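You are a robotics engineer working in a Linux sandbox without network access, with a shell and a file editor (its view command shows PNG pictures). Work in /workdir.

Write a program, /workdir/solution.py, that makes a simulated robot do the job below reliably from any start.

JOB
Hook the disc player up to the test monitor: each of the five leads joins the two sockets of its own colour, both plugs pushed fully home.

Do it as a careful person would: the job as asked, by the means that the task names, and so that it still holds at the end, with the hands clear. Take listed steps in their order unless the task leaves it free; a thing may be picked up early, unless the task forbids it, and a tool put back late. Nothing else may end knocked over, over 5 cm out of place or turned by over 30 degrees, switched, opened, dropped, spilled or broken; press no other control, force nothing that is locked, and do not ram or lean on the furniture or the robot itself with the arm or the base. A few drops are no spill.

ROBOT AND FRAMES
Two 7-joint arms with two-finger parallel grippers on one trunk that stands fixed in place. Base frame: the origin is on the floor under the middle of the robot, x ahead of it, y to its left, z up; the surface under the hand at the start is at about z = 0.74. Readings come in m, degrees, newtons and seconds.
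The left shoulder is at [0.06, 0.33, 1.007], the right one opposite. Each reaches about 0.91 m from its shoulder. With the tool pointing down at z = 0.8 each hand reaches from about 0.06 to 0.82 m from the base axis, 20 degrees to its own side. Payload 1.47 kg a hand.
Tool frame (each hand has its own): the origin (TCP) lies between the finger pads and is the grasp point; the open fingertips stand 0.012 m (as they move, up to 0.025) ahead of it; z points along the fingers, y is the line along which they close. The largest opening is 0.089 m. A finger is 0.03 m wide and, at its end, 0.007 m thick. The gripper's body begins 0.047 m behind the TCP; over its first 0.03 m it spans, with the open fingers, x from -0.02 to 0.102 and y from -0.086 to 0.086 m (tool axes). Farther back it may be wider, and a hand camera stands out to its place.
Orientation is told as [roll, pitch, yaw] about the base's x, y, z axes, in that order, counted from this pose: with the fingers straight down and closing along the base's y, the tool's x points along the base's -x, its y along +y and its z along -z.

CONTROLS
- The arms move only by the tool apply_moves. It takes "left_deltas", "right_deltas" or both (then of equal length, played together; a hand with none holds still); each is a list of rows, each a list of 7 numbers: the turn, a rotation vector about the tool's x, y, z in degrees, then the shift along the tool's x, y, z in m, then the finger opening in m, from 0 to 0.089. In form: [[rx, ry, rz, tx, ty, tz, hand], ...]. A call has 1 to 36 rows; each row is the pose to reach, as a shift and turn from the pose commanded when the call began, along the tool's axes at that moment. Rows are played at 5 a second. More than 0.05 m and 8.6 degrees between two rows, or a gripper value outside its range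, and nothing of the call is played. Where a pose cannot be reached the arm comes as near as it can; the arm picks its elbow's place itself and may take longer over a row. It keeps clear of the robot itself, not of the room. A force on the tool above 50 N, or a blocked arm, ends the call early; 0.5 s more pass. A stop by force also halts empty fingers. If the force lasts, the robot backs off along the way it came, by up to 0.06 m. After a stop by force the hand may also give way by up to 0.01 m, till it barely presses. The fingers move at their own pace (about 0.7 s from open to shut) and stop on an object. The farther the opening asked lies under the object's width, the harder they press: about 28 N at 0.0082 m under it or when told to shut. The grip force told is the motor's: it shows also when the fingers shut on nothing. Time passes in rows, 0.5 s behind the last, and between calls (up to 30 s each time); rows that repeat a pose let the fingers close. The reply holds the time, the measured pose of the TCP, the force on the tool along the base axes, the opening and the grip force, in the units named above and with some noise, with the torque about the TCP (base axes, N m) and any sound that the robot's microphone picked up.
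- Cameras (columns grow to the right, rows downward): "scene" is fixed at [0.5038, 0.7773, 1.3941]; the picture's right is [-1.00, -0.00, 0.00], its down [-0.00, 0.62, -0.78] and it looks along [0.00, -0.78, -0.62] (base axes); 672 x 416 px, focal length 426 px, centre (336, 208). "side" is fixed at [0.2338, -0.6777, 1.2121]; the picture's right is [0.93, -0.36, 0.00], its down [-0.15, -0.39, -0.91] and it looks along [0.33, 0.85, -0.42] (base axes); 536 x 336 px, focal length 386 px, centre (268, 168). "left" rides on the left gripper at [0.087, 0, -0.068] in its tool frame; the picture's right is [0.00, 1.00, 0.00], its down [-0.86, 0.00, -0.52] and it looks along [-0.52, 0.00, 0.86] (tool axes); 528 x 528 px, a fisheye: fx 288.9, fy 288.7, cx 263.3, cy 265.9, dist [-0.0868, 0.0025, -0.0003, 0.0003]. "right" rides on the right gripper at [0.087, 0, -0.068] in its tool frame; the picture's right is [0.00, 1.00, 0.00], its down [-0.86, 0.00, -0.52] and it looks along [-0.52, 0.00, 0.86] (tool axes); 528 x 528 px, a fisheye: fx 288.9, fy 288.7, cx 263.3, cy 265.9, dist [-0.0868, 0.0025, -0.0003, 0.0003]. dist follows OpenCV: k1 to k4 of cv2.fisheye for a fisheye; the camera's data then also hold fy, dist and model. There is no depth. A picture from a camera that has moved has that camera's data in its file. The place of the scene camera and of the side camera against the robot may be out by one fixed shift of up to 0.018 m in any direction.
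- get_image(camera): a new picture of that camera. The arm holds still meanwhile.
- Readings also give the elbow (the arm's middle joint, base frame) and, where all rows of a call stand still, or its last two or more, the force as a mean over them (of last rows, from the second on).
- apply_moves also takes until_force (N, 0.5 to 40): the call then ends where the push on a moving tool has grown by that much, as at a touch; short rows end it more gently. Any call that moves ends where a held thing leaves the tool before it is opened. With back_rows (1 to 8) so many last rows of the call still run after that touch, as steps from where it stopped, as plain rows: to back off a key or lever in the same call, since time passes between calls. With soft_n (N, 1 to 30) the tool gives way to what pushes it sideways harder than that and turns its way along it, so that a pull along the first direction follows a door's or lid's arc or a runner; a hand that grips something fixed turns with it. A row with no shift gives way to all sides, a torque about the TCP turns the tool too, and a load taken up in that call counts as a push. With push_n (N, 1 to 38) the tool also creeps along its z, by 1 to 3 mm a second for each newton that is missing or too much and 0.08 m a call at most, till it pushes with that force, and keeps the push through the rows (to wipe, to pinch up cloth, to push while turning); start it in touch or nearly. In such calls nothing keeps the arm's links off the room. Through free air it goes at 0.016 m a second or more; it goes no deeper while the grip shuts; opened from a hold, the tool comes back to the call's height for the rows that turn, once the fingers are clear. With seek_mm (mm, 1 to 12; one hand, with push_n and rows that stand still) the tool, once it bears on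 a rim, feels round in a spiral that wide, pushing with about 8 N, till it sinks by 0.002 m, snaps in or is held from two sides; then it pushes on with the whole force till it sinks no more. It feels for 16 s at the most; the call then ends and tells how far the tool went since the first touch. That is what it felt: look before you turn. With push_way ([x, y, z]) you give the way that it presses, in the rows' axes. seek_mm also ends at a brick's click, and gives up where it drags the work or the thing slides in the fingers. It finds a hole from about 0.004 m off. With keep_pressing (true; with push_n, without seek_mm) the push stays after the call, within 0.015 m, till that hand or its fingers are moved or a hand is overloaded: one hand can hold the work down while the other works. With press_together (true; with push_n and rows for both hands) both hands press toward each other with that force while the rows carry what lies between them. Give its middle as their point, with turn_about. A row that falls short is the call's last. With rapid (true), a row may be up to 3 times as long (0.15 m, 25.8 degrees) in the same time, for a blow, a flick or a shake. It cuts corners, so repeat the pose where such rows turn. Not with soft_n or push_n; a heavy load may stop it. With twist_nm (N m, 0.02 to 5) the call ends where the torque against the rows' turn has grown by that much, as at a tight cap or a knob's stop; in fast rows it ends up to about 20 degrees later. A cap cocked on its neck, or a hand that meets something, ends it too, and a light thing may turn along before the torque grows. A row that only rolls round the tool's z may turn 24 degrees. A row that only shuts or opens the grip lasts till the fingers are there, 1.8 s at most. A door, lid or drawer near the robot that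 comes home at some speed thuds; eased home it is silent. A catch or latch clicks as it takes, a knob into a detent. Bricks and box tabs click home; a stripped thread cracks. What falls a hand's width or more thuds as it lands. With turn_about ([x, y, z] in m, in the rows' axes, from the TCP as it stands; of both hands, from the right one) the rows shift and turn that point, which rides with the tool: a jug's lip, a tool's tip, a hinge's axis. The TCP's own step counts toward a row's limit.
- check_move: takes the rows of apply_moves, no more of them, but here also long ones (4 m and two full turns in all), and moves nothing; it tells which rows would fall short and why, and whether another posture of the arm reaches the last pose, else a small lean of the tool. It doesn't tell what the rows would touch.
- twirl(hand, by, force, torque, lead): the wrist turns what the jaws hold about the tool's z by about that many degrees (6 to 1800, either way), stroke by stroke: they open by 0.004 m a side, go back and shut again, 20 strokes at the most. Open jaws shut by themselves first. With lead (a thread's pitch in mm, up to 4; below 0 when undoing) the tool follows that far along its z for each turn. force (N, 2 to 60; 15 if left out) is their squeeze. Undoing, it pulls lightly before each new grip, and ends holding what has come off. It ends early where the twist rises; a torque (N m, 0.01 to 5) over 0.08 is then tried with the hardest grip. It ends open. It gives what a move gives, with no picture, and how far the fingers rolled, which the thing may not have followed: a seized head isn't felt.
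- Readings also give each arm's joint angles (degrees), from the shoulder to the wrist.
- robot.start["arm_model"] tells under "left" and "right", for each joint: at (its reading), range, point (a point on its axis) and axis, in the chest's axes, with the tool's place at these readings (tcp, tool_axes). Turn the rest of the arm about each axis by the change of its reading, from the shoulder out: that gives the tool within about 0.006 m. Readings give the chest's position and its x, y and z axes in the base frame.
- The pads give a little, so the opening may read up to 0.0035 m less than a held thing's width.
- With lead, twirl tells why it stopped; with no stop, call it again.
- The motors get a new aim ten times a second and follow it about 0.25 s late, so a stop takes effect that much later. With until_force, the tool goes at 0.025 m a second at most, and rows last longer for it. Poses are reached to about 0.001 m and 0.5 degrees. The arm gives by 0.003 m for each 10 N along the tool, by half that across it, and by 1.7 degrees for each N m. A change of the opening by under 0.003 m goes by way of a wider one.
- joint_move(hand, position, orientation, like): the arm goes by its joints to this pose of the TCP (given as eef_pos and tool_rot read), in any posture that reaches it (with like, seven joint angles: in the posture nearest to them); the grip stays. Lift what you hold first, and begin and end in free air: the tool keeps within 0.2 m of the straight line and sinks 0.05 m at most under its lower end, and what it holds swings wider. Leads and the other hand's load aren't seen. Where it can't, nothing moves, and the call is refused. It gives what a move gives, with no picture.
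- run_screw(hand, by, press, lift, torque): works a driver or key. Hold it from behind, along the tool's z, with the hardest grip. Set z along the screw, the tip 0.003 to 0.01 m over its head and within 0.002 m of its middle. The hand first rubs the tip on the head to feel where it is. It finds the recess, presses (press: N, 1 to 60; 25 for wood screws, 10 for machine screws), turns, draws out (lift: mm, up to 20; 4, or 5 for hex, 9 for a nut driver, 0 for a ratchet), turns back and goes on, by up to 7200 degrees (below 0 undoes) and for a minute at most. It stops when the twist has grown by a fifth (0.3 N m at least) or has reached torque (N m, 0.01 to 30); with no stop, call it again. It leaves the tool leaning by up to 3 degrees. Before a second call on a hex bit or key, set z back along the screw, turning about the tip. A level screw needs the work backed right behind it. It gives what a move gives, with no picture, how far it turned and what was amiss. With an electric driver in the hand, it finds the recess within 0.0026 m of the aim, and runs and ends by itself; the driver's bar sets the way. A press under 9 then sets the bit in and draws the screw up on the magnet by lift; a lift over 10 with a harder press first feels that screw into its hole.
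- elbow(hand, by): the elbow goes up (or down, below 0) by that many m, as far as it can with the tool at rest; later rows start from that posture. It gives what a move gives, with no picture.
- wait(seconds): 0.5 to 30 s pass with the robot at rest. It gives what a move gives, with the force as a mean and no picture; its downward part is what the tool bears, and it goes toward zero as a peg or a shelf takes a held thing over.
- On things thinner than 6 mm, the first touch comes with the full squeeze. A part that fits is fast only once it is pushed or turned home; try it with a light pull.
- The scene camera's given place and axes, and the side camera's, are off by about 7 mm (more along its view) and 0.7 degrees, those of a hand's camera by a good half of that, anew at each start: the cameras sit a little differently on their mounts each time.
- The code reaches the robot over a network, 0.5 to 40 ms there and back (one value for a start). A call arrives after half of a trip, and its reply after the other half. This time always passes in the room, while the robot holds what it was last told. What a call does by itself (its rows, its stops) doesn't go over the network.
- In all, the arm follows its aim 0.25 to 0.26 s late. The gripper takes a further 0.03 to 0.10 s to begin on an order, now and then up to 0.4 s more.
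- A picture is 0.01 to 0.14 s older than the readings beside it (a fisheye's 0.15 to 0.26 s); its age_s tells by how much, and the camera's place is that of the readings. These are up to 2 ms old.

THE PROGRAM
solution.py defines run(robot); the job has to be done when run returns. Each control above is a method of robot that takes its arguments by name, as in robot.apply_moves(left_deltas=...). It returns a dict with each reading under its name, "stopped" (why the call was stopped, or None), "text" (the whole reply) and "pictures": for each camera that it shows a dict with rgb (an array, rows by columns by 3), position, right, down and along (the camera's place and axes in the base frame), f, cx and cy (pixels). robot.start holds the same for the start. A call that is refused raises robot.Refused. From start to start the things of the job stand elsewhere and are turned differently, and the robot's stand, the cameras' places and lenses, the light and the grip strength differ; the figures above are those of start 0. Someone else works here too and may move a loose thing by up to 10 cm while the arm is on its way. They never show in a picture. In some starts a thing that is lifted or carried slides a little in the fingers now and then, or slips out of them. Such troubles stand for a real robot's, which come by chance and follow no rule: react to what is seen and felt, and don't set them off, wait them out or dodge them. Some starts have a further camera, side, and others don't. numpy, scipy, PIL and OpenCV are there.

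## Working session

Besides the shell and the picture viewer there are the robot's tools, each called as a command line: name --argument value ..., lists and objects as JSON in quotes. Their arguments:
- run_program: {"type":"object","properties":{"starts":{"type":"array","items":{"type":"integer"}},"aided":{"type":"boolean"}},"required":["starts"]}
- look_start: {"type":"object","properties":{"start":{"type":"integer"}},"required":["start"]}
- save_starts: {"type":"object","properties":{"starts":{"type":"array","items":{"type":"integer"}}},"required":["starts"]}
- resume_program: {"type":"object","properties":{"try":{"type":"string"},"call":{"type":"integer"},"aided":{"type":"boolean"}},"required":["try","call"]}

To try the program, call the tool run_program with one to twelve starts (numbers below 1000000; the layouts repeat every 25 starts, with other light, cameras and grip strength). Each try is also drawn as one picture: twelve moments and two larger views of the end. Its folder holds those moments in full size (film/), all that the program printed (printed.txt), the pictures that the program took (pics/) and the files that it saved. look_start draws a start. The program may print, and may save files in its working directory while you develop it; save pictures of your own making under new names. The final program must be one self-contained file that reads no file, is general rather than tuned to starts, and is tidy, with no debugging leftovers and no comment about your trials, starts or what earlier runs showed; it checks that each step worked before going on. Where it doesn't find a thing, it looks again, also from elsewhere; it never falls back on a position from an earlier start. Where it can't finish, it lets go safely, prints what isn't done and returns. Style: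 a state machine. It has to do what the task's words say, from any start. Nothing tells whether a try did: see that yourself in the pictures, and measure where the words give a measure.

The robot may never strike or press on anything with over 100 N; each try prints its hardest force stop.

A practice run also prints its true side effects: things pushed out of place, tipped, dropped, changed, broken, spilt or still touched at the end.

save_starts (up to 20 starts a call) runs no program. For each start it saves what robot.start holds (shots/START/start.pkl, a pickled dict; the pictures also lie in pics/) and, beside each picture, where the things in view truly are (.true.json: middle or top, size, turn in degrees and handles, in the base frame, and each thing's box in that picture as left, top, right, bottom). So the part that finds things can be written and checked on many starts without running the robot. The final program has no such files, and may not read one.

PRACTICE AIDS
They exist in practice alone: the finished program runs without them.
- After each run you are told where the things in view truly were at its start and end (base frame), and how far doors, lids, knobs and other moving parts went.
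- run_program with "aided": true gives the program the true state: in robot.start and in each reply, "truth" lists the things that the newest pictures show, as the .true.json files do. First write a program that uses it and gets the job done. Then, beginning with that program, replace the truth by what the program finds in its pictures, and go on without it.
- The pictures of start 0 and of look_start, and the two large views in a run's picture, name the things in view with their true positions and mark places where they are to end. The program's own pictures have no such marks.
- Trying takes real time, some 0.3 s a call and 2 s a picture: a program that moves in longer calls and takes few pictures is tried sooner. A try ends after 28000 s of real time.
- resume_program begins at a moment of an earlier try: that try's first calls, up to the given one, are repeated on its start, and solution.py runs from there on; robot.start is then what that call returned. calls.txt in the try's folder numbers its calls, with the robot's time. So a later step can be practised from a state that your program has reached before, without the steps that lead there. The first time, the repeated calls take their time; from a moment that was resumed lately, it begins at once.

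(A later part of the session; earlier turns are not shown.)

```bash
cd /workdir && ls && wc -l src/* && cat build.py && sed -n 225,275p src/b_vision.py
```

```text
ba0.py
build.py
cal.pkl
cam.py
col.py
conv.py
cs.py
dev.py
devlog.py
ends.py
ends024.txt
ends025.txt
final_v7.py
lg.py
lib0.py
lst.py
mkx.py
mont.py
pics
runs
seq.py
sh.py
shots
solution.py
src
src_v1
src_v2
src_v3
src_v4
src_v5
src_v6
src_v7
start0
t1.py
t10.py
t11.py
t12.py
t13.py
t14.py
t15.py
t16.py
t17.py
t18.py
t19.py
t2.py
t20.py
t21.py
t22.py
t23.py
t24.py
t25.py
t26.py
t27.py
t28.py
t3.py
t30.py
t4.py
t5.py
t6.py
t7.py
t8.py
t9.py
top.py
v
x1.py
x2.py
x3.py
x4.py
x5.py
x6.py
x7.py
  182 src/a_geometry.py
  486 src/b_vision.py
   92 src/c_rig.py
  374 src/d_plan.py
  625 src/e_job.py
 1759 total
import glob,sys,re
# build.py dev [extra.py] | final
src=''.join(open(f).read() for f in sorted(glob.glob('/workdir/src/*.py')))
if sys.argv[1]=='final':
    src=''.join(l for l in src.splitlines(True) if not l.rstrip().endswith('#DEV')).rstrip()+'\n'
else:
    src+='\n'+open('/workdir/devlog.py').read()+''.join(open(f).read() for f in sys.argv[2:])
compile(src,'solution.py','exec')
open('/workdir/solution.py','w').write(src); print(len(src.splitlines()),'lines')
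    sides = [[(FINGER_HALF_WIDTH, sign * (OPEN_SIDE + step), OPEN_END - inset) for step in reach]
             for sign in (1, -1) for inset in np.linspace(0.004, 0.010, 13)]
    found = [edges(view, brightest, view.tool.to_base(lines)) for lines in (ends, sides)]
    return [view.camera_rays(view.project(points[good])) for points, good in found]


def finger_errors(view, rays):
    """By how much these rays miss the fingers' ends and sides."""
    eye = view.tool.to_tool(view.at)
    ends, sides = (eye + way * (FINGER_HALF_WIDTH - eye[0]) / way[:, :1]
                   for way in (part @ view.axes.T @ view.tool.axes for part in rays))
    return np.r_[ends[:, 2] - OPEN_END, np.abs(sides[:, 1]) - OPEN_SIDE]


def fit_mount(views, unit, height=None):
    """Fit the camera's mount and the unit's place to several pictures.  Gives the mount, or None.

    Without a height for the sockets this is a first, rough fit.  With one, the open fingers count too.
    """
    def errors(guess):
        unit.centre, unit.yaw = np.r_[guess[6:8], height or guess[8]], float(guess[9])
        terms = [guess[:3] / 0.004, guess[3:6] / 0.007]
        for view, (rays, owners) in zip(views, rims):
            view.remount(guess[:6])
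            terms.append(rim_errors(view, unit, rays, owners) / (0.003 * norm(view.at - unit.centre)))
        return np.concatenate(terms + ([finger_errors(views[0], fingers) / 0.0002] if height else []))

    guess = np.r_[np.zeros(6), unit.centre, unit.yaw]
    for slack in (0.004, 0.002, 0.002) if height else (0.014, 0.006, 0.002):
        rims, fingers = [rim_rays(view, unit, slack) for view in views], finger_rays(views)
        guess = least_squares(errors, guess, x_scale=[0.001] * 3 + [0.003] * 3 + [0.001] * 3 + [0.5], loss="soft_l1").x
        misses = np.abs(errors(guess)[6:])
    log("calibrate", (guess * 1000).round(1).tolist(), (finger_errors(views[0], fingers) * 1000).round(1)[[1,4,12,-6]].tolist(), [len(o) for _, o in rims], "fit", np.median(misses).round(2), np.mean(misses < 1.5).round(2))  #DEV
    enough = sum(len(owners) >= 40 for _, owners in rims) >= 3
    return guess[:6] if enough and np.mean(misses < 1.5) > 0.8 else None


def disc_paint(view, unit, index, colour):
    """How much of this colour a socket's disc shows."""
    ring = unit.sockets[index] + circle(0.0075, np.arange(0, 360, 20), unit.frame[1])
    return float(view.sample(view.paint[colour] * view.clear, ring).mean())


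def read_row(views, unit):
    """Settle which five marks on the panel are the sockets, and their colours.  False if that is in doubt."""
    def worst_rim(trial):
        counts = np.zeros(5)
        for view in views:
            rays, owners = rim_rays(view, trial, 0.001)
            counts += np.bincount(owners[np.abs(rim_errors(view, trial, rays, owners)) < 0.0007], minlength=5)
        log("rims", counts)  #DEV
```

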